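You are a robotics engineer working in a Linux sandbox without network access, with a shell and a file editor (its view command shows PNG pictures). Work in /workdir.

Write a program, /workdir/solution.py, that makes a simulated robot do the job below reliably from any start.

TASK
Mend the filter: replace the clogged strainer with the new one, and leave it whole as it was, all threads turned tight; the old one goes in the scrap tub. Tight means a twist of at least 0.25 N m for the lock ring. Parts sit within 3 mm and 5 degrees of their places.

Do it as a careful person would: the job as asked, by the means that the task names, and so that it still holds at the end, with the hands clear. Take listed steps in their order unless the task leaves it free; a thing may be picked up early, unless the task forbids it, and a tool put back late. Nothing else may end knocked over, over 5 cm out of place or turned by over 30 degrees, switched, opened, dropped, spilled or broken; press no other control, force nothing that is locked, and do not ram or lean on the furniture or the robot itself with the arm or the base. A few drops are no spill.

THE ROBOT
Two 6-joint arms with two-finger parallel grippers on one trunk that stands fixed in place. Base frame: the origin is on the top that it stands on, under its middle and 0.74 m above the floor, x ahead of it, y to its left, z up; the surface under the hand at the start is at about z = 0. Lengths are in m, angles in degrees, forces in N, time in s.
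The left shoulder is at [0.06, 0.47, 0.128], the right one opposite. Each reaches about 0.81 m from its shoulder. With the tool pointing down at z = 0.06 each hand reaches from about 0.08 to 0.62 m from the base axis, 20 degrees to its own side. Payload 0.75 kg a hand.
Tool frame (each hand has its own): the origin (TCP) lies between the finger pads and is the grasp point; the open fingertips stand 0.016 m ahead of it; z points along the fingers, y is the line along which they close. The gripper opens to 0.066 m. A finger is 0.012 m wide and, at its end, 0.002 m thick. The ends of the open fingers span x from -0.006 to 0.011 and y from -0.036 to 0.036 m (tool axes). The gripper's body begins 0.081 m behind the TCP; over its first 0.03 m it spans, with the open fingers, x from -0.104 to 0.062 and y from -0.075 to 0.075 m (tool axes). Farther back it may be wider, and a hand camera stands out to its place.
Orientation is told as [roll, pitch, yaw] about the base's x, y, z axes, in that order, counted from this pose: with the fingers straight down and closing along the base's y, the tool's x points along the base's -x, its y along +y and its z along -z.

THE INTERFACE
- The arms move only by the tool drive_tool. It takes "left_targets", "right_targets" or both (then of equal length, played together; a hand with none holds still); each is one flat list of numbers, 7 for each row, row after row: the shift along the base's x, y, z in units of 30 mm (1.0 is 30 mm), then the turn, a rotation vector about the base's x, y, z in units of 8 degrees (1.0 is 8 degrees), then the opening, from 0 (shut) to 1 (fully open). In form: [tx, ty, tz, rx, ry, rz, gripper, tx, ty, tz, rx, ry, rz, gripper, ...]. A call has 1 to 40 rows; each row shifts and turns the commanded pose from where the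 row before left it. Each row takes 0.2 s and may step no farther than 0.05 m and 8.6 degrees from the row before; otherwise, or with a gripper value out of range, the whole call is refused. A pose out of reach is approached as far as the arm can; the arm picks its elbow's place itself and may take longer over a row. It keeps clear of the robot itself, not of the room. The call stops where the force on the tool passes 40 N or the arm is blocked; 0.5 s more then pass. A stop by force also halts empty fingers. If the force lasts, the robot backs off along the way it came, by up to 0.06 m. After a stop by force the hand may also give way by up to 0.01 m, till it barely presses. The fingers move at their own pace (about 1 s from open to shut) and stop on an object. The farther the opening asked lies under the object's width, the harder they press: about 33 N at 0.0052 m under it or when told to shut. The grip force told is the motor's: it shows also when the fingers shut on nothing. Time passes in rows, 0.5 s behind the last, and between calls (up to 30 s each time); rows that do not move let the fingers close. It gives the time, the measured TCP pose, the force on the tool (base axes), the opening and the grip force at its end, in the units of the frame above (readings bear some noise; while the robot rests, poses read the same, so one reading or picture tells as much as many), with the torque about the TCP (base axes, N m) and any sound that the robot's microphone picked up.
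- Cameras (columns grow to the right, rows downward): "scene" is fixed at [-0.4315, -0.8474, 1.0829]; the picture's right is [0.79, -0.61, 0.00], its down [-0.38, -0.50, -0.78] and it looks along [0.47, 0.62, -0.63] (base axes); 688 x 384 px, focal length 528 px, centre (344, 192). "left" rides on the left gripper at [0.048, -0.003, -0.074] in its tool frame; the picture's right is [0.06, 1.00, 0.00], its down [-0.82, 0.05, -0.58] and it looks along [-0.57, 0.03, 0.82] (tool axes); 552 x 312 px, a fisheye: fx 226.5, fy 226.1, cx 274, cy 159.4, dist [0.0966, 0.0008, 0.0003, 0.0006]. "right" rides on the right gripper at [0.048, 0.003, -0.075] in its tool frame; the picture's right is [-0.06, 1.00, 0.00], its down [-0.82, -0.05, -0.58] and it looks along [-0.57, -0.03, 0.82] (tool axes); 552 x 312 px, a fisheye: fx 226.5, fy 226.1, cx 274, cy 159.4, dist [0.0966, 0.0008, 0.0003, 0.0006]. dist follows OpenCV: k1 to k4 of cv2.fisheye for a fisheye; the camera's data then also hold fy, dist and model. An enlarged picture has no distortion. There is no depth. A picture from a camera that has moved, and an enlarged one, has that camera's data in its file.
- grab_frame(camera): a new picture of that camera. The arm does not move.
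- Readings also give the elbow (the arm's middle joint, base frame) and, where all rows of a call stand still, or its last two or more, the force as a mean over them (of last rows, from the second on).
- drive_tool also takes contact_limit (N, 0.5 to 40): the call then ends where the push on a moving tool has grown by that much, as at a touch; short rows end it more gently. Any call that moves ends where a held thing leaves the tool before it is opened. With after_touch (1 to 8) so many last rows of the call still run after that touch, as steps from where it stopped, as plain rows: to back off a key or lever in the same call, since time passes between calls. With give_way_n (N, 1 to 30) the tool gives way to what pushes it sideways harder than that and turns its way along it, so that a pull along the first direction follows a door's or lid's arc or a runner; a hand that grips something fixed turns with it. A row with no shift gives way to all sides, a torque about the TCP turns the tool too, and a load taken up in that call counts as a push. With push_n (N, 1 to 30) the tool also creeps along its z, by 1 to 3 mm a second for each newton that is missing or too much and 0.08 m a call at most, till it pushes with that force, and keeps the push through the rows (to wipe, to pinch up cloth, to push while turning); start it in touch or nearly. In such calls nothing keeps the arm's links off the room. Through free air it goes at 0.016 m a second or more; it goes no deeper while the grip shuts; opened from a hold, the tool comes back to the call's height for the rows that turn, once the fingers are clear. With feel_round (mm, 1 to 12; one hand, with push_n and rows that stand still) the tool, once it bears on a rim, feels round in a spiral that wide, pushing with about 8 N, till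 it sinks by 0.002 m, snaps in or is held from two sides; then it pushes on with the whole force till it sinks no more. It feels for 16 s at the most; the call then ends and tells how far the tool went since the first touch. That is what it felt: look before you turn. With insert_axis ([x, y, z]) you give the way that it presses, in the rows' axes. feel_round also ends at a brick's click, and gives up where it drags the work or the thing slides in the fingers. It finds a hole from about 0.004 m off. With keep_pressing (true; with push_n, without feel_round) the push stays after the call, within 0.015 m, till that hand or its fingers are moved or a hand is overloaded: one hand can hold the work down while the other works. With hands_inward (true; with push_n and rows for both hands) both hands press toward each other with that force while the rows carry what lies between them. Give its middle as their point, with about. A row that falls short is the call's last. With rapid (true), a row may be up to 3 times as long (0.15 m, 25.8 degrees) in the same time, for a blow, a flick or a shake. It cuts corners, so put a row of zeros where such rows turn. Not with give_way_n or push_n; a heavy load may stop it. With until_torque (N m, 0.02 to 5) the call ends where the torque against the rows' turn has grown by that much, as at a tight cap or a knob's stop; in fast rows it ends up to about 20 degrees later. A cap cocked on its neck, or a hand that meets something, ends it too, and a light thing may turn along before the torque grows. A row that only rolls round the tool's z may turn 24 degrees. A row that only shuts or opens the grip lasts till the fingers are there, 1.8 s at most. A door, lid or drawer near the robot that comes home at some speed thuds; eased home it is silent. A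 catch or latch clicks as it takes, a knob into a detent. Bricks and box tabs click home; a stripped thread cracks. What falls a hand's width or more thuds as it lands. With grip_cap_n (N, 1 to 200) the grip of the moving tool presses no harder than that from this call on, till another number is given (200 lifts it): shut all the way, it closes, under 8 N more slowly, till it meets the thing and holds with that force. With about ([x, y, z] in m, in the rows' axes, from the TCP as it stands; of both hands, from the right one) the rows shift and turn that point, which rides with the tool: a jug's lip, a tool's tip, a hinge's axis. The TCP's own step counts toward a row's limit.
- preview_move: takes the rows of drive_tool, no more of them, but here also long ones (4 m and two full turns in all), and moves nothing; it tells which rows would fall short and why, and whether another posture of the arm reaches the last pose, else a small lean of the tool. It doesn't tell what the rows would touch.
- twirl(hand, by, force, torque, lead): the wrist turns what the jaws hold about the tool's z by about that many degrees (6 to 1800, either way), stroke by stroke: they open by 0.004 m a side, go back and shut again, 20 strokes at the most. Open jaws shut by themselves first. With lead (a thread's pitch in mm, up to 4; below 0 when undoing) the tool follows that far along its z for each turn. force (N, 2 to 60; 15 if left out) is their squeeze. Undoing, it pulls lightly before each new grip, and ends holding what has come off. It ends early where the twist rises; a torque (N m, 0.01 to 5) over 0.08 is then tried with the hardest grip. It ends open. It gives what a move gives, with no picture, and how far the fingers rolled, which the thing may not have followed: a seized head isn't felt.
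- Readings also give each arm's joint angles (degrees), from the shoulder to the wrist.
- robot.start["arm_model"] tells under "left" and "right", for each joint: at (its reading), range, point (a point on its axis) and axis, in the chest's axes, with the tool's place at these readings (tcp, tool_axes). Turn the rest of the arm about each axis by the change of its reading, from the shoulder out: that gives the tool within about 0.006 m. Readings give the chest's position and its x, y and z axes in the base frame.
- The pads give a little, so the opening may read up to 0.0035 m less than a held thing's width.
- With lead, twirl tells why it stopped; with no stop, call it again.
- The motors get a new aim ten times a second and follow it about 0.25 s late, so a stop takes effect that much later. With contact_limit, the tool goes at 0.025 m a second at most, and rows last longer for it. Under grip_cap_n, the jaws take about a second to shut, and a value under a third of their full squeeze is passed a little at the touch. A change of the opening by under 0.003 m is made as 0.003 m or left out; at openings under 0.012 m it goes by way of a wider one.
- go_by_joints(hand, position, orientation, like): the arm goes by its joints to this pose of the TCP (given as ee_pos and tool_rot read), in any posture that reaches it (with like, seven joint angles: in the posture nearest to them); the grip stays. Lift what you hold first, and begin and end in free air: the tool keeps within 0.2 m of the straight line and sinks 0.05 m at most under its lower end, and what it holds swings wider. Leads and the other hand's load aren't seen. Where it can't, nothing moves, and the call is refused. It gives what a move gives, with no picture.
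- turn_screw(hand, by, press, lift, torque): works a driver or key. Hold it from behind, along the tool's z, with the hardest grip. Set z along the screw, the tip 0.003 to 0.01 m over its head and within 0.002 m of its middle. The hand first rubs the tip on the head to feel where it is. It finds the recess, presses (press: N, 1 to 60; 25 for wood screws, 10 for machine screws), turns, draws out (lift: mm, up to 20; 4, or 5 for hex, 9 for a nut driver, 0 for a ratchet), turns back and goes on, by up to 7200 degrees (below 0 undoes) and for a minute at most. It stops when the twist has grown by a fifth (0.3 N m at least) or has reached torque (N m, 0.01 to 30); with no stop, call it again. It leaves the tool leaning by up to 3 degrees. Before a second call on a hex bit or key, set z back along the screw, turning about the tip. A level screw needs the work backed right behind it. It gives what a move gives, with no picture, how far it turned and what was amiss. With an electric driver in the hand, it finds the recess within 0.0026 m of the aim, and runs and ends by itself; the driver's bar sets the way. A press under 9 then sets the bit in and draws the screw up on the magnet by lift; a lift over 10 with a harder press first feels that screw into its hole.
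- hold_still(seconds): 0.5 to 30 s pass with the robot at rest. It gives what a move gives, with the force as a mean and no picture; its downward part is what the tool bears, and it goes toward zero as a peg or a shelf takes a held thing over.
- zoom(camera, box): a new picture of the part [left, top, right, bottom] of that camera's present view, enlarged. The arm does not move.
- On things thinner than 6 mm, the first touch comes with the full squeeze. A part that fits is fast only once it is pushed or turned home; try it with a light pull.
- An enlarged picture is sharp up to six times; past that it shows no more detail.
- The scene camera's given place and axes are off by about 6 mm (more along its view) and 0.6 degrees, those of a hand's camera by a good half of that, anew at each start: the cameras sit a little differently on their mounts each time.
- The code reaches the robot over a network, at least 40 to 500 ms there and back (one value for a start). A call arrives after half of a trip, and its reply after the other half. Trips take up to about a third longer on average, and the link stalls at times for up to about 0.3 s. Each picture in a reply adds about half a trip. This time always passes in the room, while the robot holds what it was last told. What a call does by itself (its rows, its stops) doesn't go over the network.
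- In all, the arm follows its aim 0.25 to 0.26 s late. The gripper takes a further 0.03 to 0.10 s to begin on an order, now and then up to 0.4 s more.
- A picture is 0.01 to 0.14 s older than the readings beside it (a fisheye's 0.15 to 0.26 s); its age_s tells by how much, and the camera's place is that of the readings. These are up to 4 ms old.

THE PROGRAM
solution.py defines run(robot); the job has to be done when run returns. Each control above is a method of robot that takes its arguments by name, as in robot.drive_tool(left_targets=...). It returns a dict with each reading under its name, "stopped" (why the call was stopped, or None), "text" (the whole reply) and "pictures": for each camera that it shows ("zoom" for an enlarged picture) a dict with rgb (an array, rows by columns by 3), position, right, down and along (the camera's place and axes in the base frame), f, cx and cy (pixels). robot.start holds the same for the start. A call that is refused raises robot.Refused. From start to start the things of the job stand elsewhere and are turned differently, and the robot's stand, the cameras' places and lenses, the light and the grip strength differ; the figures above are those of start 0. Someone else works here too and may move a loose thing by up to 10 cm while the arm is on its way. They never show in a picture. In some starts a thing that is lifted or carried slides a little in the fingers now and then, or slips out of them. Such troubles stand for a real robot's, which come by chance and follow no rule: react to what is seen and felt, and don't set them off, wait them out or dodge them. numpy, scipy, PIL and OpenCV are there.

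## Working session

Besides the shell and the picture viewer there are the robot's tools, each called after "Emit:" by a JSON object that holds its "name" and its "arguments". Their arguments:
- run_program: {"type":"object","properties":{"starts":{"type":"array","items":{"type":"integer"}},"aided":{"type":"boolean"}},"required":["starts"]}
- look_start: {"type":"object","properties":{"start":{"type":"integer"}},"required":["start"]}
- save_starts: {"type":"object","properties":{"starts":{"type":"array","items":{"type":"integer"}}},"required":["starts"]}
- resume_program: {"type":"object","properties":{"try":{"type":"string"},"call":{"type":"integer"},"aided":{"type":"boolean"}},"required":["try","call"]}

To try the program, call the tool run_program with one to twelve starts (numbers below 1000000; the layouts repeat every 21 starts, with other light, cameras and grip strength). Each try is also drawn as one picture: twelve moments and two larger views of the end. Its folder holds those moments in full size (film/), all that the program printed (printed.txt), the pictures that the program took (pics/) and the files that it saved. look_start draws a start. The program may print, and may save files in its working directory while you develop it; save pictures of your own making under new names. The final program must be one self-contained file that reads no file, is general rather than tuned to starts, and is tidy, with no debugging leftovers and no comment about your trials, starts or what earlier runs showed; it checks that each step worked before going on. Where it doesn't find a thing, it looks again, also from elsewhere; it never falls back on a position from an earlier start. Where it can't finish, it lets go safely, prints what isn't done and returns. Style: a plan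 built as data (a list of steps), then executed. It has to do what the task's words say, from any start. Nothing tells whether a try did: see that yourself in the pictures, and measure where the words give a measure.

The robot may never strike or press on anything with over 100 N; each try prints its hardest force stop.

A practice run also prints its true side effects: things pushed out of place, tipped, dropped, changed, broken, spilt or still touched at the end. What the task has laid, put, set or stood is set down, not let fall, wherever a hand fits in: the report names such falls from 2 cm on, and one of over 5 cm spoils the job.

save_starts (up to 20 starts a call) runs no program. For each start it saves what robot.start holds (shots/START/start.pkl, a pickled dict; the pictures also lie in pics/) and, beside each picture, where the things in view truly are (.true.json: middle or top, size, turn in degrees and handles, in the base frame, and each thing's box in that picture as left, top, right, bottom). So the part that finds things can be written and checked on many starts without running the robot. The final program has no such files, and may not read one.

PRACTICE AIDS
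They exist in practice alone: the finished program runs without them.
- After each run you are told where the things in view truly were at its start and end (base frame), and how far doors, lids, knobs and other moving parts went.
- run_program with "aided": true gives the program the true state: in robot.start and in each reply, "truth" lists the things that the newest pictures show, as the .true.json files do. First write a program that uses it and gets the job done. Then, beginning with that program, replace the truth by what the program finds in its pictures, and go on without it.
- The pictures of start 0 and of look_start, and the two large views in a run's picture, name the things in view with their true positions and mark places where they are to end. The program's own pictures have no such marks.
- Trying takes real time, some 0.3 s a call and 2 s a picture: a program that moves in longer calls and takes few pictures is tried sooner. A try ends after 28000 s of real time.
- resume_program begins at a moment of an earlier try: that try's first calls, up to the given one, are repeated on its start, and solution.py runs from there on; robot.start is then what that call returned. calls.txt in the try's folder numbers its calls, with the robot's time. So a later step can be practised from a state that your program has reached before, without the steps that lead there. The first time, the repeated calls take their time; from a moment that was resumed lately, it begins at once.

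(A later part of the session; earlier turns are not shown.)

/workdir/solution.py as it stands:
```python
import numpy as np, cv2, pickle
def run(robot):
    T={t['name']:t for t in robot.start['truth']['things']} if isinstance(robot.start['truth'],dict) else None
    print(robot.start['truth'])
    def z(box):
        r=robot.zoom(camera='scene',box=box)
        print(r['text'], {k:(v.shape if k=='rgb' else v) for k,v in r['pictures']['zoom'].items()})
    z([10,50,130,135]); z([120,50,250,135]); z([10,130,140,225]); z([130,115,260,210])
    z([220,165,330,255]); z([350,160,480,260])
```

View /workdir/w/a.png

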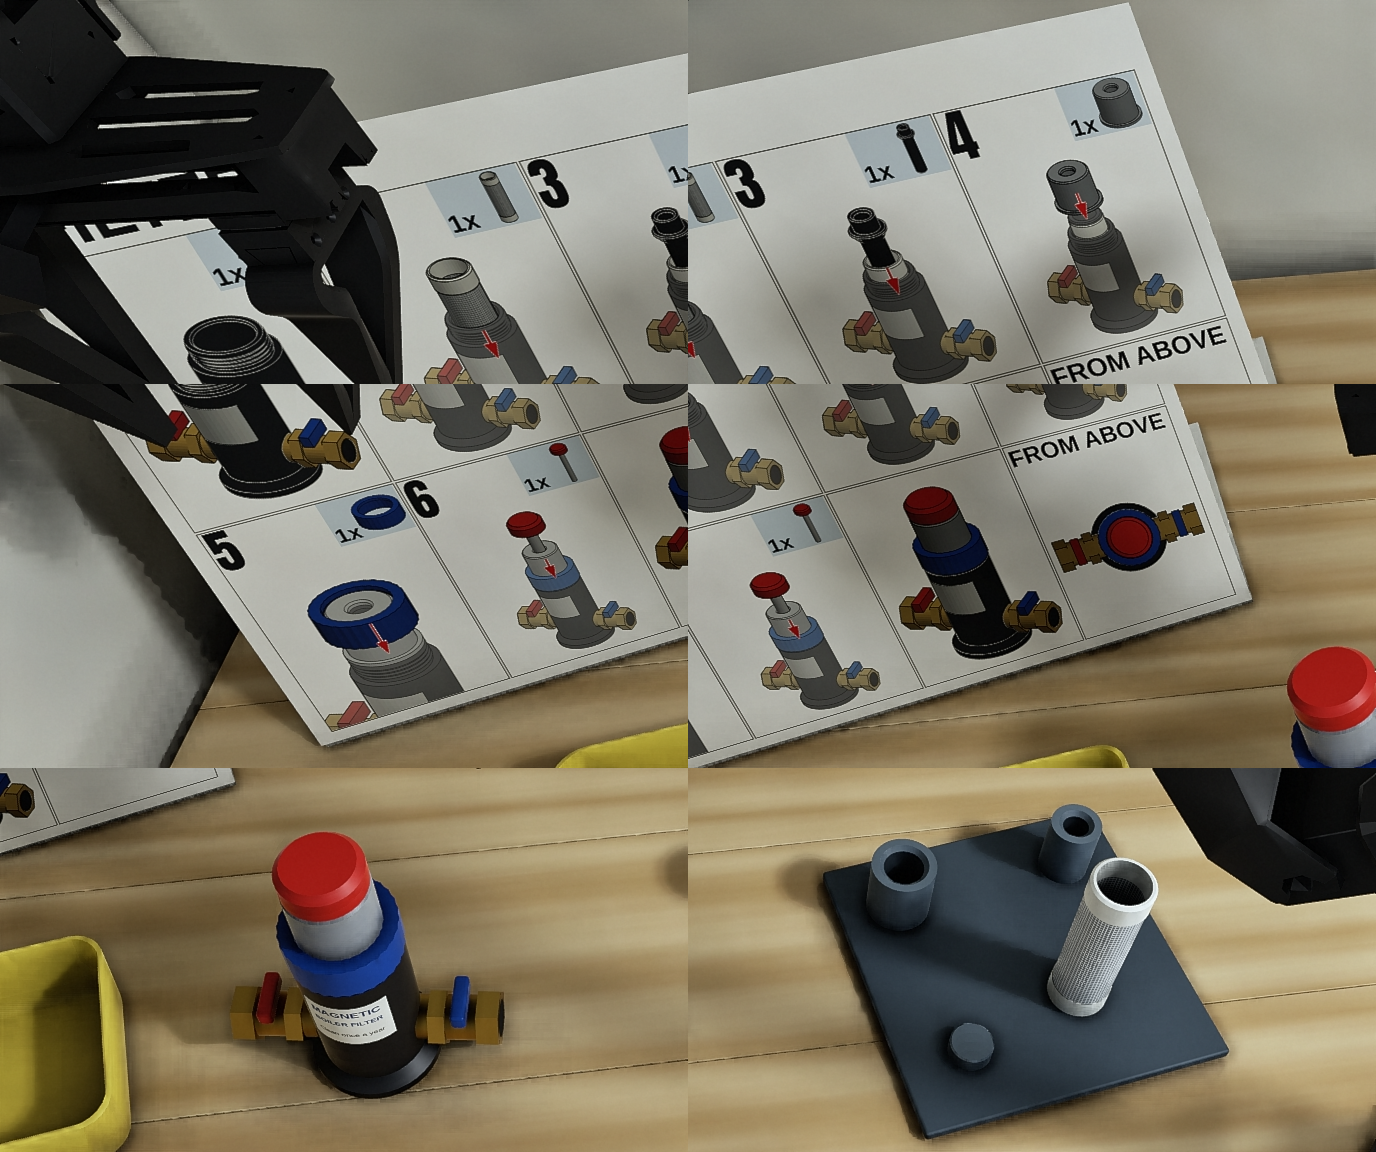

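```bash
cd /workdir; mkdir -p dev
cat > dev/base.py <<'EOF'
import numpy as np, cv2, pickle, time, json
from scipy.spatial.transform import Rotation as Rot
np.set_printoptions(precision=4, suppress=True, linewidth=160)
R0=np.diag([-1.,1.,-1.])
def rot_of(rpy): return Rot.from_euler('xyz',rpy,degrees=True).as_matrix()@R0
def rpy_of(R): return Rot.from_matrix(R@R0.T).as_euler('xyz',degrees=True)
def rv(R): return Rot.from_matrix(R).as_rotvec()
def ex(v): return Rot.from_rotvec(v).as_matrix()
def RZ(d): return ex([0,0,np.radians(d)])
def RY(d): return ex([0,np.radians(d),0])
def RX(d): return ex([np.radians(d),0,0])
class Log:
    def __init__(s,robot):
        s.r=robot; s.start=robot.start; s.Refused=robot.Refused; s.log=[('start',{},s.strip(robot.start))]; s.last=dict(robot.start)
    def strip(s,r):
        d={k:v for k,v in r.items() if k!='pictures'}
        d['pictures']={c:{k:v for k,v in p.items() if k!='rgb'} for c,p in r.get('pictures',{}).items()}
        return d
    def __getattr__(s,n):
        f=getattr(s.r,n)
        def g(**kw):
            t=time.time(); r=f(**kw); d=s.strip(r); d['real']=time.time()-t
            s.log.append((n,kw,d)); s.last.update(r); return r
        return g
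    def save(s): pickle.dump(s.log,open('log.pkl','wb'))
class Arm:
    def __init__(s,rb,h):
        s.rb=rb; s.h=h; s.cp,s.cR=s.pose(); s.g=min(1,rb.last[h+'_opening']/0.066)
    def pose(s): return np.array(s.rb.last[s.h+'_ee_pos']),rot_of(s.rb.last[s.h+'_tool_rot'])
    def rows(s,p,R,g=None,step=0.02,turn=6,n=None,tail=0):
        g=s.g if g is None else g
        dp=np.array(p)-s.cp; dr=np.degrees(rv(R@s.cR.T))
        n=n or max(1,int(np.ceil(max(np.linalg.norm(dp)/step,np.linalg.norm(dr)/turn))))
        s.cp=np.array(p,float); s.cR=R; s.g=g
        return [list(dp/n/0.03)+list(dr/n/8)+[g]]*n+[[0]*6+[g]]*tail
    def send(s,rows,**kw):
        for i in range(0,len(rows),40):
            r=s.rb.drive_tool(**{s.h+'_targets':[float(x) for w in rows[i:i+40] for x in w]},**kw)
            if r['stopped']: print('STOP',r['stopped']); break
        return r
    def go(s,p,R=None,g=None,step=0.02,turn=6,n=None,tail=0,**kw):
        return s.send(s.rows(p,s.cR if R is None else R,g,step,turn,n,tail),**kw)
    def show(s,tag=''):
        p,R=s.pose(); L=s.rb.last; h=s.h
        print(len(s.rb.log)-1,tag,'t',L['time_s'],'p',p,'err',((p-s.cp)*1000).round(1),np.degrees(rv(R@s.cR.T)).round(1),'F',L[h+'_force'],'T',L[h+'_ft_torque'],'o',L[h+'_opening'],L[h+'_finger_force'],'q',L[h+'_joint angles'])
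def truth(r): 
    t=r.get('truth') or []
    return {x['name']:x for x in t if 'centre' in x}
EOF
cat > dev/e1.py <<'EOF'
def run(robot):
    rb=Log(robot)
    try:
        T=truth(rb.start); c=np.array(T['filter canister']['centre'])
        L=Arm(rb,'left'); R=Arm(rb,'right')
        L.show('start'); R.show('start')
        r=L.go(L.cp,tail=2); print(r['text']); print(r.keys(), r['pictures'].keys()); L.show('zero')
        r=L.go(L.cp,tail=2); L.show('zero')
        R.go([0.25,-0.3,0.28],rot_of([0,0,60]),tail=2); R.show('R')
        az=np.degrees(np.arctan2(c[1]-0.47,c[0]-0.06))
        L.go([c[0]-0.05,c[1]+0.1,0.27],rot_of([0,0,az]),tail=2); L.show('L')
        L.go([c[0],c[1],0.22],tail=2); L.show('over')
        rb.grab_frame(camera='left'); rb.grab_frame(camera='right'); rb.grab_frame(camera='scene')
        for ax in range(3):
            for sg in (1,-1,-1,1):
                for k in range(4):
                    d=np.zeros(3); d[ax]=sg*0.002
                    L.go(L.cp+d,tail=1); L.show(f'ax{ax} {sg}')
        print(rb.preview_move(left_targets=[0,0,5,0,0,0,1])['text'])
        print([ (n,round(d.get('real',0),2)) for n,k,d in rb.log])
    finally: rb.save()
EOF
cat dev/base.py dev/e1.py > solution.py
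```

```text
(no output)
```

Emit:
{"name": "run_program", "arguments": {"starts": [5], "aided": true}}

```text
start 5: the program ran to its end; ended at 61 s after 57 calls; force stops 0; side effects: none; picture: runs/003_start5/film.png
truly, at the start (base frame, m): filter canister middle [0.281, 0.09, 0.058], turned -99.0 degrees; strainer middle [0.261, -0.259, 0.069], turned -50.0 degrees; filter lid middle [0.281, 0.09, 0.136], turned -99.0 degrees; lock ring middle [0.281, 0.09, 0.112], turned -99.0 degrees; red magnet middle [0.281, 0.09, 0.111], turned -99.0 degrees; scrap tub top [0.27, 0.314, 0.004], turned -81.0 degrees; leaflet middle [0.516, 0.407, 0.133], turned -75.0 degrees; scrap tub middle [0.27, 0.314, 0.025], turned -81.0 degrees; service board middle [0.292, -0.228, 0.027], turned -81.0 degrees
truly, at the end (base frame, m): filter canister middle [0.281, 0.09, 0.058], turned -99.0 degrees; strainer middle [0.261, -0.259, 0.069], turned -50.0 degrees; filter lid middle [0.281, 0.09, 0.136], turned -99.0 degrees; lock ring middle [0.281, 0.09, 0.112], turned -99.0 degrees; red magnet middle [0.281, 0.09, 0.111], turned -99.0 degrees; scrap tub top [0.27, 0.314, 0.004], turned -81.0 degrees; service board middle [0.292, -0.228, 0.027], turned -81.0 degrees; scrap tub middle [0.27, 0.314, 0.025], turned -81.0 degrees; leaflet middle [0.516, 0.407, 0.133], turned -75.0 degrees
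 -8.3] [0.8 0.6 0.3] F [3.1, -4.0, 0.5] T [0.02, 0.03, 0.07] o 0.066 0.0 q [60.0, 17.0, 0.0, 71.5, 0.1, 92.6, 0.5]
52 ax2 -1 t 56.5 p [0.2798 0.0881 0.2032] err [-1.2 -1.9 -8.8] [0.9 0.6 0.3] F [3.0, -4.5, 1.8] T [0.08, 0.04, 0.04] o 0.066 0.0 q [60.0, 17.0, 0.0, 72.0, 0.1, 92.2, 0.5]
53 ax2 1 t 57.5 p [0.2794 0.0888 0.2033] err [ -1.6  -1.2 -10.7] [1.1 0.7 0.3] F [0.3, -1.1, -0.4] T [-0.06, -0.01, 0.05] o 0.066 0.0 q [60.0, 17.0, 0.0, 72.0, 0.1, 92.4, 0.5]
54 ax2 1 t 58.5 p [0.2789 0.0899 0.2037] err [ -2.1  -0.1 -12.3] [1.3 0.9 0.3] F [-1.5, 0.6, -2.8] T [0.0, -0.02, 0.06] o 0.066 0.1 q [60.0, 17.0, 0.0, 72.0, 0.1, 92.8, 0.5]
55 ax2 1 t 59.5 p [0.2792 0.0898 0.2069] err [ -1.8  -0.2 -11.1] [1.2 0.8 0.3] F [-2.4, 2.0, -3.0] T [-0.06, -0.02, 0.01] o 0.066 0.1 q [60.0, 16.9, 0.0, 71.4, 0.1, 93.3, 0.5]
56 ax2 1 t 60.5 p [0.279  0.0898 0.2088] err [ -2.   -0.2 -11.2] [1.2 0.8 0.3] F [-1.6, 2.5, -2.6] T [-0.11, -0.04, 0.05] o 0.066 0.1 q [60.0, 16.9, 0.0, 71.0, 0.1, 93.6, 0.5]
left hand would fall short: row 1 (row 1: joint 5 at its end (1 is at the shoulder); short by 0.031 m and 0.0 degrees; no clear posture reaches the last pose from here; it does with the tool turned by [-8.0, -29.0, 0.0] degrees about the base axes)
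[('start', 0), ('drive_tool', 0.92), ('drive_tool', 0.79), ('drive_tool', 2.66), ('drive_tool', 2.3), ('drive_tool', 1.59), ('grab_frame', 0.73), ('grab_frame', 0.56), ('grab_frame', 0.38), ('drive_tool', 0.76), ('drive_tool', 0.75), ('drive_tool', 0.7), ('drive_tool', 0.84), ('drive_tool', 0.69), ('drive_tool', 0.8), ('drive_tool', 0.66), ('drive_tool', 0.67), ('drive_tool', 0.72), ('drive_tool', 0.71), ('drive_tool', 0.73), ('drive_tool', 0.88), ('drive_tool', 0.68), ('drive_tool', 0.66), ('drive_tool', 0.66), ('drive_tool', 0.65), ('drive_tool', 0.64), ('drive_tool', 0.84), ('drive_tool', 0.66), ('drive_tool', 0.66), ('drive_tool', 0.66), ('drive_tool', 0.64), ('drive_tool', 0.65), ('drive_tool', 0.85), ('drive_tool', 0.71), ('drive_tool', 0.69), ('drive_tool', 0.7), ('drive_tool', 0.69), ('drive_tool', 0.68), ('drive_tool', 0.84), ('drive_tool', 0.7), ('drive_tool', 0.72), ('drive_tool', 0.71), ('drive_tool', 0.72), ('drive_tool', 0.74), ('drive_tool', 0.91), ('drive_tool', 0.74), ('drive_tool', 0.73), ('drive_tool', 0.72), ('drive_tool', 0.7), ('drive_tool', 0.7), ('drive_tool', 0.9), ('drive_tool', 0.73), ('drive_tool', 0.75), ('drive_tool', 0.71), ('drive_tool', 0.68), ('drive_tool', 0.66), ('drive_tool', 0.84), ('preview_move', 0.11)]
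```

```bash
cd /workdir; ls runs/003_start5 runs/003_start5/pics; cut -c1-210 runs/003_start5/printed.txt | head -80
```

```text
runs/003_start5:
calls.txt
film
film.png
log.pkl
pics
printed.txt
solution.py

runs/003_start5/pics:
000_left.json
000_left.png
000_right.json
000_right.png
000_scene.json
000_scene.png
008_left.json
008_left.png
009_right.json
009_right.png
010_scene.json
010_scene.png
0 start t 0.0 p [0.322  0.3889 0.313 ] err [0. 0. 0.] [0. 0. 0.] F [-0.2, -0.4, -0.6] T [-0.01, -0.03, -0.05] o 0.066 0.0 q [17.2, -13.3, 0.0, 88.0, -0.1, 106.4, 17.2]
0 start t 0.0 p [ 0.2869 -0.0157  0.2452] err [0. 0. 0.] [0. 0. 0.] F [-0.2, 0.2, -1.1] T [-0.01, -0.02, 0.01] o 0.066 0.1 q [63.4, 41.1, 0.0, 23.3, 0.1, 117.0, 62.9]
time_s: 1.2
left_ee_pos: [0.3221, 0.3892, 0.313]
left_tool_rot: [0.5, 1.0, 0.0]
left_force: [0.1, -0.2, -1.1]
left_mean force: [-0.51, 0.46, -0.59]
left_ft_torque: [-0.05, -0.02, -0.05]
left_opening: 0.066
left_finger_force: 0.2
left_joint angles: [17.2, -13.3, 0.0, 88.0, -0.1, 106.4, 17.2]
left_elbow: [0.0499, 0.4729, 0.434]
right_ee_pos: [0.2872, -0.0152, 0.2451]
right_tool_rot: [-1.0, 0.6, 0.6]
right_force: [0.4, 1.9, 2.0]
right_mean force: [0.99, 1.88, 1.25]
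right_ft_torque: [-0.04, 0.01, 0.03]
right_opening: 0.066
right_finger_force: 0.1
right_joint angles: [63.4, 41.1, 0.0, 23.3, 0.1, 116.8, 62.9]
right_elbow: [0.168, -0.2541, 0.315]
left joints allow a turn about the tool's z of: [190.0, -150.0]
chest position: [-0.0, -0.0, 0.128]
chest axes: [[1.0, 0.0, 0.0], [0.0, 1.0, 0.0], [0.0, 0.0, 1.0]]
head pan, tilt: [-7.5, 54.9]
dict_keys(['stopped', 'text', 'time_s', 'left_ee_pos', 'left_tool_rot', 'left_force', 'left_mean force', 'left_ft_torque', 'left_opening', 'left_finger_force', 'left_joint angles', 'left_elbow', 'right_ee_pos',
1 zero t 1.2 p [0.3221 0.3892 0.313 ] err [0.1 0.3 0. ] [ 0.1  0.  -0. ] F [0.1, -0.2, -1.1] T [-0.05, -0.02, -0.05] o 0.066 0.2 q [17.2, -13.3, 0.0, 88.0, -0.1, 106.4, 17.2]
2 zero t 2.4 p [0.3221 0.3892 0.3131] err [0.1 0.3 0.1] [ 0.1  0.  -0. ] F [0.1, 0.5, -1.2] T [-0.06, -0.03, 0.0] o 0.066 0.1 q [17.2, -13.3, 0.0, 88.0, -0.1, 106.4, 17.2]
3 R t 6.4 p [ 0.2492 -0.3001  0.2868] err [-0.8 -0.1  6.8] [ 0.7  1.4 -0.1] F [0.8, 2.5, 1.8] T [-0.05, -0.07, -0.1] o 0.066 0.0 q [40.8, -18.4, 0.0, 97.8, 1.5, 101.2, -18.8]
4 L t 9.8 p [0.2306 0.1931 0.2673] err [-0.4  3.1 -2.7] [0.4 0.5 0.9] F [-2.1, 2.8, -3.0] T [0.03, 0.04, 0.05] o 0.066 0.1 q [58.2, -5.7, 0.0, 89.1, 0.2, 97.2, -0.7]
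5 over t 12.2 p [0.2816 0.0937 0.216 ] err [ 0.6  3.7 -4. ] [0.5 0.5 0.3] F [-1.6, 5.3, -2.5] T [-0.04, 0.03, -0.04] o 0.066 0.0 q [59.4, 15.9, 0.0, 71.1, 0.2, 93.7, -0.1]
9 ax0 1 t 13.5 p [0.2819 0.0929 0.2156] err [-1.1  2.9 -4.4] [0.5 0.5 0.3] F [-2.4, 4.0, -1.7] T [-0.09, -0.01, -0.01] o 0.066 0.0 q [59.4, 16.1, 0.0, 70.9, 0.2, 93.7, -0.1]
10 ax0 1 t 14.5 p [0.2828 0.0919 0.2161] err [-2.2  1.9 -3.9] [0.4 0.5 0.3] F [-2.6, 3.9, -2.7] T [-0.07, 0.01, -0.01] o 0.066 0.1 q [59.4, 16.3, 0.0, 70.5, 0.2, 93.9, -0.1]
11 ax0 1 t 15.5 p [0.2829 0.0911 0.2156] err [-4.1  1.1 -4.4] [0.5 0.5 0.3] F [-2.1, 4.4, -2.1] T [-0.03, -0.01, 0.04] o 0.066 0.0 q [59.4, 16.5, 0.0, 70.3, 0.2, 93.9, -0.1]
12 ax0 1 t 16.7 p [0.2849 0.0904 0.216 ] err [-4.1  0.4 -4. ] [0.4 0.5 0.3] F [-2.7, 2.7, -2.0] T [-0.04, 0.0, 0.04] o 0.066 0.0 q [59.3, 16.8, 0.0, 69.7, 0.2, 94.1, -0.3]
13 ax0 -1 t 17.7 p [0.2851 0.0903 0.2161] err [-1.9  0.3 -3.9] [0.4 0.5 0.3] F [-0.1, 1.3, -0.9] T [0.0, -0.03, 0.01] o 0.066 0.1 q [59.3, 16.9, 0.0, 69.7, 0.2, 94.1, -0.3]
14 ax0 -1 t 18.7 p [0.2851 0.0903 0.2161] err [ 0.1  0.3 -3.9] [0.4 0.5 0.3] F [-0.8, 1.7, 0.0] T [-0.02, 0.03, -0.01] o 0.066 0.1 q [59.3, 16.9, 0.0, 69.7, 0.2, 94.1, -0.3]
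15 ax0 -1 t 19.7 p [0.2851 0.0901 0.2161] err [ 2.1  0.1 -3.9] [0.3 0.4 0.3] F [1.4, -2.3, 1.4] T [0.03, 0.05, -0.03] o 0.066 0.1 q [59.3, 16.9, 0.0, 69.7, 0.2, 94.0, -0.2]
16 ax0 -1 t 20.7 p [0.2832 0.0898 0.2144] err [ 2.2 -0.2 -5.6] [0.5 0.5 0.3] F [2.6, -2.7, 1.8] T [0.01, 0.06, -0.04] o 0.066 0.0 q [59.5, 16.8, 0.0, 70.1, 0.2, 93.8, 0.0]
17 ax0 -1 t 21.7 p [0.2818 0.0894 0.2123] err [ 2.8 -0.6 -7.7] [0.7 0.6 0.3] F [2.8, -4.4, 2.1] T [0.01, 0.01, -0.06] o 0.066 0.1 q [59.7, 16.8, 0.0, 70.5, 0.2, 93.6, 0.1]
18 ax0 -1 t 22.7 p [0.2795 0.0891 0.2111] err [ 2.5 -0.9 -8.9] [0.8 0.7 0.3] F [3.7, -4.2, 1.2] T [0.05, 0.07, -0.07] o 0.066 0.1 q [60.0, 16.8, 0.0, 70.8, 0.2, 93.5, 0.4]
19 ax0 -1 t 23.7 p [0.2768 0.0891 0.2115] err [ 1.8 -0.9 -8.5] [0.8 0.6 0.3] F [2.5, -5.2, 1.1] T [-0.01, 0.03, -0.05] o 0.066 0.1 q [60.3, 16.5, 0.0, 71.1, 0.2, 93.4, 0.7]
20 ax0 -1 t 24.7 p [0.2754 0.0889 0.2115] err [ 2.4 -1.1 -8.5] [0.8 0.6 0.3] F [2.0, -3.9, 2.8] T [0.04, 0.06, -0.06] o 0.066 0.2 q [60.5, 16.3, 0.0, 71.3, 0.2, 93.4, 1.0]
21 ax0 1 t 25.7 p [0.2753 0.089  0.2114] err [ 0.3 -1.  -8.6] [0.8 0.6 0.3] F [1.9, -2.5, -0.3] T [0.0, 0.04, -0.01] o 0.066 0.1 q [60.5, 16.3, 0.0, 71.4, 0.2, 93.4, 1.0]
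22 ax0 1 t 26.7 p [0.2752 0.0892 0.2115] err [-1.8 -0.8 -8.5] [0.9 0.6 0.3] F [-0.3, -0.3, -1.8] T [-0.04, 0.02, 0.02] o 0.066 0.0 q [60.5, 16.3, 0.0, 71.4, 0.2, 93.4, 1.0]
23 ax0 1 t 27.7 p [0.2752 0.0893 0.2117] err [-3.8 -0.7 -8.3] [0.9 0.6 0.2] F [0.4, 0.9, -0.5] T [-0.03, 0.0, 0.03] o 0.066 0.0 q [60.5, 16.3, 0.0, 71.4, 0.2, 93.5, 0.9]
24 ax0 1 t 28.7 p [0.2767 0.09   0.2129] err [-4.3  0.  -7.1] [0.8 0.6 0.3] F [-2.1, 3.7, -3.0] T [-0.01, 0.02, 0.04] o 0.066 0.0 q [60.2, 16.3, 0.0, 71.1, 0.2, 93.6, 0.7]
25 ax1 1 t 29.6 p [0.2769 0.0901 0.213 ] err [-4.1 -1.9 -7. ] [0.8 0.6 0.2] F [-0.1, -0.4, -0.7] T [-0.01, 0.02, 0.04] o 0.066 0.1 q [60.2, 16.3, 0.0, 71.1, 0.2, 93.6, 0.6]
26 ax1 1 t 30.6 p [0.279  0.0904 0.2133] err [-2.  -3.6 -6.7] [0.6 0.5 0.3] F [2.1, -4.4, 2.7] T [0.05, 0.02, 0.05] o 0.066 0.1 q [60.0, 16.3, 0.0, 71.1, 0.1, 93.4, 0.4]
27 ax1 1 t 31.6 p [0.2791 0.0923 0.2109] err [-1.9 -3.7 -9.1] [0.8 0.6 0.3] F [1.8, -4.5, 2.3] T [0.0, 0.02, 0.07] o 0.066 0.1 q [59.8, 16.1, 0.0, 71.8, 0.1, 93.2, 0.2]
28 ax1 1 t 32.6 p [0.2794 0.0942 0.2116] err [-1.6 -3.8 -8.4] [0.8 0.6 0.3] F [2.8, -5.3, 2.2] T [0.01, 0.01, 0.06] o 0.066 0.1 q [59.7, 15.8, 0.0, 72.2, 0.1, 93.1, 0.1]
29 ax1 -1 t 33.6 p [0.2794 0.0943 0.2116] err [-1.6 -1.7 -8.4] [0.8 0.6 0.3] F [-0.2, -1.3, -0.1] T [0.0, 0.02, -0.01] o 0.066 0.0 q [59.7, 15.8, 0.0, 72.2, 0.1, 93.1, 0.1]
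30 ax1 -1 t 34.6 p [0.2792 0.0946 0.2117] err [-1.8  0.6 -8.3] [0.9 0.6 0.3] F [-1.1, 1.6, -2.1] T [-0.04, 0.02, -0.04] o 0.066 0.0 q [59.7, 15.8, 0.0, 72.2, 0.1, 93.2, 0.1]
31 ax1 -1 t 35.6 p [0.2797 0.094  0.2144] err [-1.3  2.  -5.6] [0.6 0.5 0.3] F [-2.4, 4.9, -2.0] T [-0.02, -0.01, 0.01] o 0.066 0.0 q [59.7, 15.8, 0.0, 71.7, 0.1, 93.5, 0.1]
32 ax1 -1 t 36.6 p [0.2803 0.0927 0.2155] err [-0.7  2.7 -4.5] [0.5 0.4 0.3] F [-1.4, 3.8, -2.4] T [-0.03, -0.01, -0.05] o 0.066 0.0 q [59.7, 15.9, 0.0, 71.2, 0.1, 93.6, 0.1]
33 ax1 -1 t 37.6 p [0.2809 0.0915 0.2158] err [-0.1  3.5 -4.2] [0.5 0.4 0.3] F [-2.1, 5.1, -1.9] T [0.02, 0.0, -0.02] o 0.066 0.0 q [59.7, 16.2, 0.0, 70.7, 0.1, 93.8, 0.1]
34 ax1 -1 t 38.6 p [0.2813 0.0891 0.2154] err [ 0.3  3.1 -4.6] [0.5 0.4 0.3] F [-1.5, 4.7, -2.5] T [0.01, -0.03, -0.07] o 0.066 0.0 q [59.8, 16.7, 0.0, 70.0, 0.1, 93.9, 0.3]
35 ax1 -1 t 39.6 p [0.2814 0.0869 0.2158] err [ 0.4  2.9 -4.2] [0.5 0.4 0.3] F [-3.5, 4.7, -2.3] T [-0.02, -0.03, -0.07] o 0.066 0.1 q [59.9, 17.1, 0.0, 69.3, 0.1, 94.2, 0.4]
36 ax1 -1 t 40.6 p [0.2808 0.0852 0.2159] err [-0.2  3.2 -4.1] [0.5 0.4 0.3] F [-2.7, 4.2, -3.6] T [-0.04, 0.0, -0.09] o 0.066 0.1 q [60.1, 17.5, 0.0, 68.9, 0.1, 94.4, 0.6]
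37 ax1 1 t 41.6 p [0.2807 0.085  0.2159] err [-0.3  1.  -4.1] [0.5 0.4 0.3] F [0.5, 1.2, -1.0] T [0.0, 0.01, -0.02] o 0.066 0.0 q [60.1, 17.5, 0.0, 68.8, 0.1, 94.4, 0.6]
38 ax1 1 t 42.6 p [0.2812 0.0848 0.2149] err [ 0.2 -1.2 -5.1] [0.5 0.4 0.3] F [2.0, -3.7, 1.8] T [0.0, 0.03, -0.01] o 0.066 0.1 q [60.1, 17.5, 0.0, 69.0, 0.1, 94.1, 0.6]
39 ax1 1 t 43.6 p [0.2806 0.0854 0.2132] err [-0.4 -2.6 -6.8] [0.6 0.5 0.3] F [2.0, -4.7, 2.2] T [0.01, 0.02, 0.0] o 0.066 0.0 q [60.1, 17.5, 0.0, 69.4, 0.1, 94.0, 0.6]
40 ax1 1 t 44.6 p [0.2799 0.0867 0.2111] err [-1.1 -3.3 -8.9] [0.9 0.6 0.3] F [3.2, -5.4, 2.0] T [0.05, 0.0, 0.07] o 0.066 0.1 q [60.1, 17.4, 0.0, 69.9, 0.1, 93.9, 0.6]
41 ax2 1 t 45.6 p [0.28   0.0869 0.2122] err [-1.  -3.1 -9.8] [0.8 0.6 0.3] F [2.4, -4.9, 1.2] T [-0.06, -0.01, 0.03] o 0.066 0.1 q [60.1, 17.2, 0.0, 70.0, 0.1, 93.9, 0.6]
42 ax2 1 t 46.5 p [0.2787 0.0891 0.2123] err [ -2.3  -0.9 -11.7] [1.3 0.9 0.3] F [0.7, 0.4, -1.8] T [-0.04, -0.02, 0.0] o 0.066 0.1 q [60.1, 17.2, 0.0, 70.0, 0.1, 94.5, 0.6]
43 ax2 1 t 47.5 p [0.2787 0.0892 0.2141] err [ -2.3  -0.8 -11.9] [1.3 0.9 0.3] F [-0.5, 0.6, -2.0] T [0.01, -0.03, 0.02] o 0.066 0.0 q [60.1, 17.1, 0.0, 69.7, 0.1, 94.8, 0.6]
44 ax2 1 t 48.5 p [0.2787 0.0893 0.2163] err [ -2.3  -0.7 -11.7] [1.3 0.9 0.3] F [-1.0, 0.9, -2.8] T [-0.07, -0.01, 0.02] o 0.066 0.0 q [60.1, 17.1, 0.0, 69.3, 0.1, 95.2, 0.6]
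45 ax2 -1 t 49.5 p [0.2794 0.0884 0.2164] err [-1.6 -1.6 -9.6] [1.1 0.7 0.3] F [0.7, -1.6, 0.2] T [0.03, 0.04, 0.03] o 0.066 0.0 q [60.1, 17.1, 0.0, 69.2, 0.1, 95.0, 0.5]
46 ax2 -1 t 50.5 p [0.2799 0.0873 0.2166] err [-1.1 -2.7 -7.4] [0.7 0.5 0.3] F [2.7, -4.8, 1.4] T [0.02, 0.01, 0.05] o 0.066 0.0 q [60.0, 17.1, 0.0, 69.3, 0.1, 94.6, 0.5]
47 ax2 -1 t 51.5 p [0.2801 0.0871 0.2146] err [-0.9 -2.9 -7.4] [0.7 0.5 0.3] F [2.3, -4.5, 2.3] T [0.01, 0.04, 0.0] o 0.066 0.1 q [60.0, 17.1, 0.0, 69.7, 0.1, 94.2, 0.5]
48 ax2 -1 t 52.5 p [0.2799 0.0877 0.212 ] err [-1.1 -2.3 -8. ] [0.8 0.6 0.3] F [2.7, -5.1, 1.7] T [0.0, 0.02, 0.0] o 0.066 0.0 q [60.0, 17.1, 0.0, 70.2, 0.1, 93.7, 0.5]
49 ax2 -1 t 53.5 p [0.2798 0.0876 0.2099] err [-1.2 -2.4 -8.1] [0.8 0.6 0.3] F [2.5, -5.6, 2.7] T [0.04, 0.08, 0.0] o 0.066 0.1 q [60.0, 17.1, 0.0, 70.6, 0.1, 93.4, 0.5]
50 ax2 -1 t 54.5 p [0.2803 0.0878 0.2076] err [-0.7 -2.2 -8.4] [0.8 0.6 0.3] F [3.0, -5.0, 1.6] T [0.03, 0.02, 0.02] o 0.066 0.0 q [60.0, 17.0, 0.0, 71.0, 0.1, 93.0, 0.5]
51 ax2 -1 t 55.5 p [0.28   0.0877 0.2057] err [-1.  -2.3 -8.3] [0.8 0.6 0.3] F [3.1, -4.0, 0.5] T [0.02, 0.03, 0.07] o 0.066 0.0 q [60.0, 17.0, 0.0, 71.5, 0.1, 92.6, 0.5]
52 ax2 -1 t 56.5 p [0.2798 0.0881 0.2032] err [-1.2 -1.9 -8.8] [0.9 0.6 0.3] F [3.0, -4.5, 1.8] T [0.08, 0.04, 0.04] o 0.066 0.0 q [60.0, 17.0, 0.0, 72.0, 0.1, 92.2, 0.5]
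53 ax2 1 t 57.5 p [0.2794 0.0888 0.2033] err [ -1.6  -1.2 -10.7] [1.1 0.7 0.3] F [0.3, -1.1, -0.4] T [-0.06, -0.01, 0.05] o 0.066 0.0 q [60.0, 17.0, 0.0, 72.0, 0.1, 92.4, 0.5]
54 ax2 1 t 58.5 p [0.2789 0.0899 0.2037] err [ -2.1  -0.1 -12.3] [1.3 0.9 0.3] F [-1.5, 0.6, -2.8] T [0.0, -0.02, 0.06] o 0.066 0.1 q [60.0, 17.0, 0.0, 72.0, 0.1, 92.8, 0.5]
55 ax2 1 t 59.5 p [0.2792 0.0898 0.2069] err [ -1.8  -0.2 -11.1] [1.2 0.8 0.3] F [-2.4, 2.0, -3.0] T [-0.06, -0.02, 0.01] o 0.066 0.1 q [60.0, 16.9, 0.0, 71.4, 0.1, 93.3, 0.5]
56 ax2 1 t 60.5 p [0.279  0.0898 0.2088] err [ -2.   -0.2 -11.2] [1.2 0.8 0.3] F [-1.6, 2.5, -2.6] T [-0.11, -0.04, 0.05] o 0.066 0.1 q [60.0, 16.9, 0.0, 71.0, 0.1, 93.6, 0.5]
left hand would fall short: row 1 (row 1: joint 5 at its end (1 is at the shoulder); short by 0.031 m and 0.0 degrees; no clear posture reaches the last pose from here; it does with the tool turned by [-8.0, -2
```

```bash
cd /workdir; cat > dev/mont.py <<'EOF'
import sys,glob,cv2,numpy as np,os
def mont(files,out,cols=2,w=688,h=384):
    g=[]
    for f in files:
        im=cv2.imread(f) if isinstance(f,str) else f
        s=min(w/im.shape[1],h/im.shape[0]); im=cv2.resize(im,None,fx=s,fy=s,interpolation=cv2.INTER_AREA if s<1 else cv2.INTER_CUBIC)
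        c=np.zeros((h,w,3),np.uint8); c[:im.shape[0],:im.shape[1]]=im[:h,:w]
        if isinstance(f,str): cv2.putText(c,os.path.basename(f)[:-4],(3,14),0,0.5,(0,255,0),1)
        g.append(c)
    while len(g)%cols: g.append(g[0]*0)
    cv2.imwrite(out,np.vstack([np.hstack(g[i:i+cols]) for i in range(0,len(g),cols)]))
if __name__=='__main__':
    cols=int(sys.argv[1]); fs=sys.argv[2:]
    w=min(688,1380//cols); mont(fs,'/workdir/w/a.png',cols,w,int(w*384/688))
EOF
python3 dev/mont.py 2 runs/003_start5/pics/0{08,09,10}*.png runs/003_start5/film/11*.png
```

```text
(no output)
```

View /workdir/w/a.png

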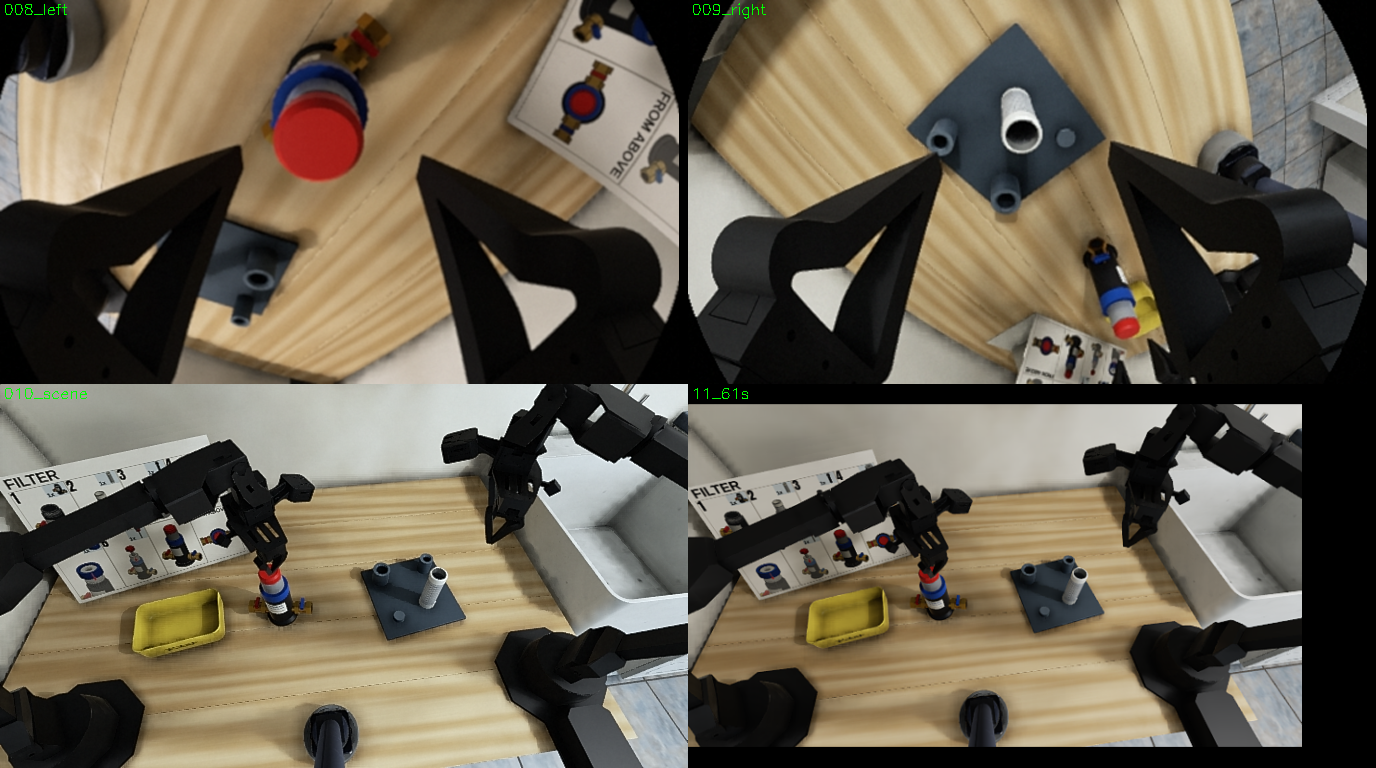

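```bash
cd /workdir; cat >> dev/base.py <<'EOF'
class Kin:
    def __init__(s,start,h):
        m=start['arm_model'][h]; k=[0,1,3,4,5,6]; o=np.array(start['chest position'])
        s.at=np.array(m['at'])[k]; s.lim=np.array(m['range'])[k]; s.pt=np.array(m['point'])[k]+o
        s.ax=np.array(m['axis'])[k]; s.ax/=np.linalg.norm(s.ax,axis=1)[:,None]
        s.p=np.array(m['tcp'])+o; s.R=Rot.from_matrix(np.array(m['tool_axes']).T).as_matrix()
    def fk(s,q,jac=False):
        R=np.eye(3); t=np.zeros(3); A=[]; P=[]
        E=Rot.from_rotvec(s.ax*np.radians(q-s.at)[:,None]).as_matrix()
        for i in range(6):
            A.append(R@s.ax[i]); P.append(R@s.pt[i]+t)
            t=t+R@(s.pt[i]-E[i]@s.pt[i]); R=R@E[i]
        p=R@s.p+t
        if jac:
            A=np.array(A); return p,R@s.R,np.vstack([np.cross(A,p-np.array(P)).T,A.T])
        return p,R@s.R
    def ik(s,p,R,q,n=40):
        q=np.array(q,float)
        for _ in range(n):
            a,B,J=s.fk(q,True); e=np.r_[p-a,rv(R@B.T)]
            if np.abs(e).max()<1e-6: break
            d=np.degrees(np.linalg.solve(J.T@J+1e-6*np.eye(6),J.T@e)); d*=min(1,25/np.abs(d).max())
            q=np.clip(q+d,s.lim[:,0],s.lim[:,1])
        return q,np.abs(e).max()<1e-4
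def joints(r,h): return np.array(r[h+'_joint angles'])[[0,1,3,4,5,6]]
def lean(az,th,roll=0): return RZ(az)@RY(-th)@RZ(roll)@R0
class Cam:
    def __init__(s,p):
        s.o=np.array(p['position'],float); s.R=Rot.from_matrix(np.array([p['right'],p['down'],p['along']]).T).as_matrix()
        s.f=np.array([p['f'],p.get('fy',p['f'])]); s.c=np.array([p['cx'],p['cy']]); s.k=np.array(p['dist']) if p.get('model')=='fisheye' else None
        s.rgb=p.get('rgb')
    def pix(s,X):
        X=np.asarray(X,float)
        if s.k is None: return X[...,:2]/X[...,2:]*s.f+s.c
        r=np.linalg.norm(X[...,:2],axis=-1,keepdims=True)+1e-12; t=np.arctan2(r,X[...,2:]); u=t*t
        return X[...,:2]/r*t*(1+u*(s.k[0]+u*(s.k[1]+u*(s.k[2]+u*s.k[3]))))*s.f+s.c
    def proj(s,X): return s.pix((np.asarray(X)-s.o)@s.R)
    def ray(s,uv):
        m=(np.asarray(uv,float)-s.c)/s.f
        if s.k is None: d=np.concatenate([m,np.ones(m.shape[:-1]+(1,))],-1); return d/np.linalg.norm(d,axis=-1,keepdims=True)
        r=np.linalg.norm(m,axis=-1,keepdims=True)+1e-12; t=r.copy()
        for _ in range(12): u=t*t; t=r/(1+u*(s.k[0]+u*(s.k[1]+u*(s.k[2]+u*s.k[3]))))
        return np.concatenate([m/r*np.sin(t),np.cos(t)],-1)
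def loadpic(f):
    p=json.load(open(f[:-4]+'.json')); p['rgb']=cv2.imread(f)[:,:,::-1].copy(); return p
EOF
cat > w/t.py <<'EOF'
import sys; sys.path.insert(0,'dev')
from base import *
log=pickle.load(open('runs/003_start5/log.pkl','rb')); st=log[0][2]
K=Kin(st,'left')
for i in (1,4,5,30,56):
    r=log[i][2]; p,R=K.fk(joints(r,'left')); print((p-r['left_ee_pos'])*1000, np.degrees(rv(R@rot_of(r['left_tool_rot']).T)))
print('max TCP z by radius (rows) and lean (cols 0,10,20,30,45,60,90); min z in second table')
for r in (0.15,0.2,0.25,0.3,0.35,0.4,0.44,0.48,0.5,0.52,0.54,0.56,0.6,0.64):
    out=[]
    for th in (0,10,20,30,45,60,90):
        ok=[]; q=K.at.copy(); q[0]=0;q[5]=0
        for z in np.arange(0.01,0.45,0.01):
            q2,g=K.ik(np.array([0.06+r,0.47,z]),lean(0,th),q)
            if g and q2[2]>12 and abs(q2[4])<122: ok.append(z); q=q2
        out.append(f'{min(ok):.2f}-{max(ok):.2f}' if ok else '    -    ')
    print(r,out)
for s in range(20):
    T={t['name']:t for t in json.load(open(f'shots/{s}/pics/000_scene.true.json'))['things'] if 'centre' in t}
    d=lambda n,y: round(float(np.hypot(T[n]['centre'][0]-.06,T[n]['centre'][1]-y)),3)
    print(s,'can L/R',d('filter canister',.47),d('filter canister',-.47),'str R',d('strainer',-.47),'board R',d('service board',-.47),'tub L',d('scrap tub',.47))
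EOF
python3 w/t.py
```

```text
[ 0.2472 -0.055   0.1441] [-0.0822 -0.03    0.0802]
[ 0.2931 -0.0347 -0.0871] [-0.0487 -0.0239  0.0234]
[0.0916 0.0936 0.2222] [-0.0446 -0.0265  0.0356]
[-0.1852 -0.0685 -0.4391] [ 0.0437  0.0215 -0.0572]
[0.1176 0.0031 0.2909] [-0.0362 -0.0386  0.0419]
max TCP z by radius (rows) and lean (cols 0,10,20,30,45,60,90); min z in second table
0.15 ['0.01-0.37', '0.01-0.41', '0.01-0.44', '0.01-0.44', '0.06-0.44', '0.12-0.44', '0.27-0.44']
0.2 ['0.01-0.38', '0.01-0.43', '0.01-0.44', '0.01-0.44', '0.03-0.44', '0.10-0.44', '0.20-0.44']
0.25 ['0.01-0.39', '0.01-0.43', '0.01-0.44', '0.01-0.44', '0.01-0.44', '0.01-0.44', '0.18-0.44']
0.3 ['0.01-0.38', '0.01-0.43', '0.01-0.44', '0.01-0.44', '0.01-0.44', '0.01-0.44', '0.09-0.44']
0.35 ['0.01-0.37', '0.01-0.42', '0.01-0.44', '0.01-0.44', '0.01-0.44', '0.01-0.44', '0.05-0.44']
0.4 ['0.01-0.35', '0.01-0.40', '0.01-0.44', '0.01-0.44', '0.01-0.44', '0.01-0.44', '0.01-0.44']
0.44 ['0.01-0.33', '0.01-0.37', '0.01-0.41', '0.01-0.44', '0.01-0.44', '0.01-0.44', '0.01-0.44']
0.48 ['0.01-0.29', '0.01-0.34', '0.01-0.38', '0.01-0.42', '0.01-0.44', '0.01-0.44', '0.01-0.44']
0.5 ['0.01-0.26', '0.01-0.31', '0.01-0.36', '0.01-0.40', '0.01-0.44', '0.01-0.44', '0.01-0.44']
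0.52 ['0.01-0.23', '0.01-0.29', '0.01-0.34', '0.01-0.39', '0.01-0.44', '0.01-0.44', '0.01-0.44']
0.54 ['0.01-0.20', '0.01-0.26', '0.01-0.32', '0.01-0.37', '0.01-0.44', '0.01-0.44', '0.01-0.44']
0.56 ['0.01-0.15', '0.01-0.23', '0.01-0.29', '0.01-0.34', '0.01-0.42', '0.01-0.44', '0.01-0.44']
0.6 ['0.01-0.01', '0.01-0.14', '0.01-0.23', '0.01-0.29', '0.01-0.38', '0.01-0.44', '0.01-0.44']
0.64 ['    -    ', '    -    ', '0.01-0.14', '0.01-0.22', '0.01-0.33', '0.01-0.41', '0.01-0.44']
0 can L/R 0.452 0.498 str R 0.252 board R 0.244 tub L 0.22
1 can L/R 0.448 0.57 str R 0.276 board R 0.368 tub L 0.254
2 can L/R 0.474 0.574 str R 0.354 board R 0.345 tub L 0.268
3 can L/R 0.459 0.561 str R 0.231 board R 0.274 tub L 0.247
4 can L/R 0.446 0.548 str R 0.249 board R 0.296 tub L 0.255
5 can L/R 0.44 0.602 str R 0.291 board R 0.335 tub L 0.262
6 can L/R 0.461 0.519 str R 0.199 board R 0.237 tub L 0.255
7 can L/R 0.538 0.522 str R 0.19 board R 0.28 tub L 0.26
8 can L/R 0.457 0.583 str R 0.308 board R 0.368 tub L 0.271
9 can L/R 0.448 0.586 str R 0.382 board R 0.343 tub L 0.267
10 can L/R 0.503 0.485 str R 0.221 board R 0.235 tub L 0.27
11 can L/R 0.468 0.505 str R 0.308 board R 0.274 tub L 0.255
12 can L/R 0.411 0.563 str R 0.227 board R 0.283 tub L 0.213
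13 can L/R 0.453 0.5 str R 0.176 board R 0.239 tub L 0.233
14 can L/R 0.469 0.605 str R 0.366 board R 0.33 tub L 0.226
15 can L/R 0.433 0.599 str R 0.221 board R 0.351 tub L 0.275
16 can L/R 0.494 0.501 str R 0.361 board R 0.298 tub L 0.298
17 can L/R 0.463 0.54 str R 0.26 board R 0.33 tub L 0.254
18 can L/R 0.498 0.513 str R 0.46 board R 0.287 tub L 0.294
19 can L/R 0.427 0.554 str R 0.233 board R 0.28 tub L 0.226
```

```bash
cd /workdir; cat >> dev/base.py <<'EOF'
def zoom_at(rb,cam,pic,pts,pad=6):
    uv=Cam(pic).proj(np.array(pts)); lo=uv.min(0)-pad; hi=uv.max(0)+pad; H,W=pic['rgb'].shape[:2]
    box=[int(max(0,lo[0])),int(max(0,lo[1])),int(min(W,hi[0])),int(min(H,hi[1]))]
    r=rb.zoom(camera=cam,box=box); print('zoom',box,r['text']); return r['pictures']['zoom']
def grab(rb,cam): return rb.grab_frame(camera=cam)['pictures'][cam]
def cube(c,r,z0,z1): return [[c[0]+a*r,c[1]+b*r,z] for a in(-1,1) for b in(-1,1) for z in (z0,z1)]
EOF
cat > dev/e2.py <<'EOF'
def run(robot):
    rb=Log(robot)
    try:
        T=truth(rb.start); c=np.array(T['filter canister']['centre']); st=np.array(T['strainer']['centre']); b=np.array(T['service board']['centre'])
        L=Arm(rb,'left'); R=Arm(rb,'right')
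        sc=grab(rb,'scene')
        zoom_at(rb,'scene',sc,cube(c,0.02,0.1,0.175),0)
        zoom_at(rb,'scene',sc,cube(c,0.05,0.0,0.09),0)
        zoom_at(rb,'scene',sc,cube(st,0.02,0.07,0.13),0)
        zoom_at(rb,'scene',sc,cube(st,0.02,0.0,0.06),0)
        zoom_at(rb,'scene',sc,cube(b,0.1,0.0,0.05),0)
        R.go([0.25,-0.3,0.28],rot_of([0,0,45]),tail=2); R.show('R')
        p=grab(rb,'right'); zoom_at(rb,'right',p,cube(b,0.11,0,0.05))
        az=np.degrees(np.arctan2(c[1]-0.47,c[0]-0.06)); u=RZ(az)[:,0]
        L.go(np.r_[c[:2]-u[:2]*0.1,0.25],lean(az,30),tail=2)
        L.go(np.r_[c[:2]-u[:2]*0.09,0.15],lean(az,50),tail=2); L.show('side')
        p=grab(rb,'left'); zoom_at(rb,'left',p,cube(c,0.03,0.09,0.18)); zoom_at(rb,'left',p,cube(c,0.04,0.0,0.1))
        L.go(np.r_[c[:2]-u[:2]*0.1,0.25],lean(az,30),tail=2)
        L.go([c[0],c[1],0.22],lean(az,0),tail=2); L.show('over')
        p=grab(rb,'left'); zoom_at(rb,'left',p,cube(c,0.03,0.09,0.18))
        for box in ([150,20,400,160],[150,80,260,150],[300,80,410,150],[0,0,552,312]):
            r=rb.zoom(camera='left',box=box); print(r['text'])
    finally: rb.save()
EOF
cat dev/base.py dev/e2.py > solution.py
```

```text
(no output)
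```

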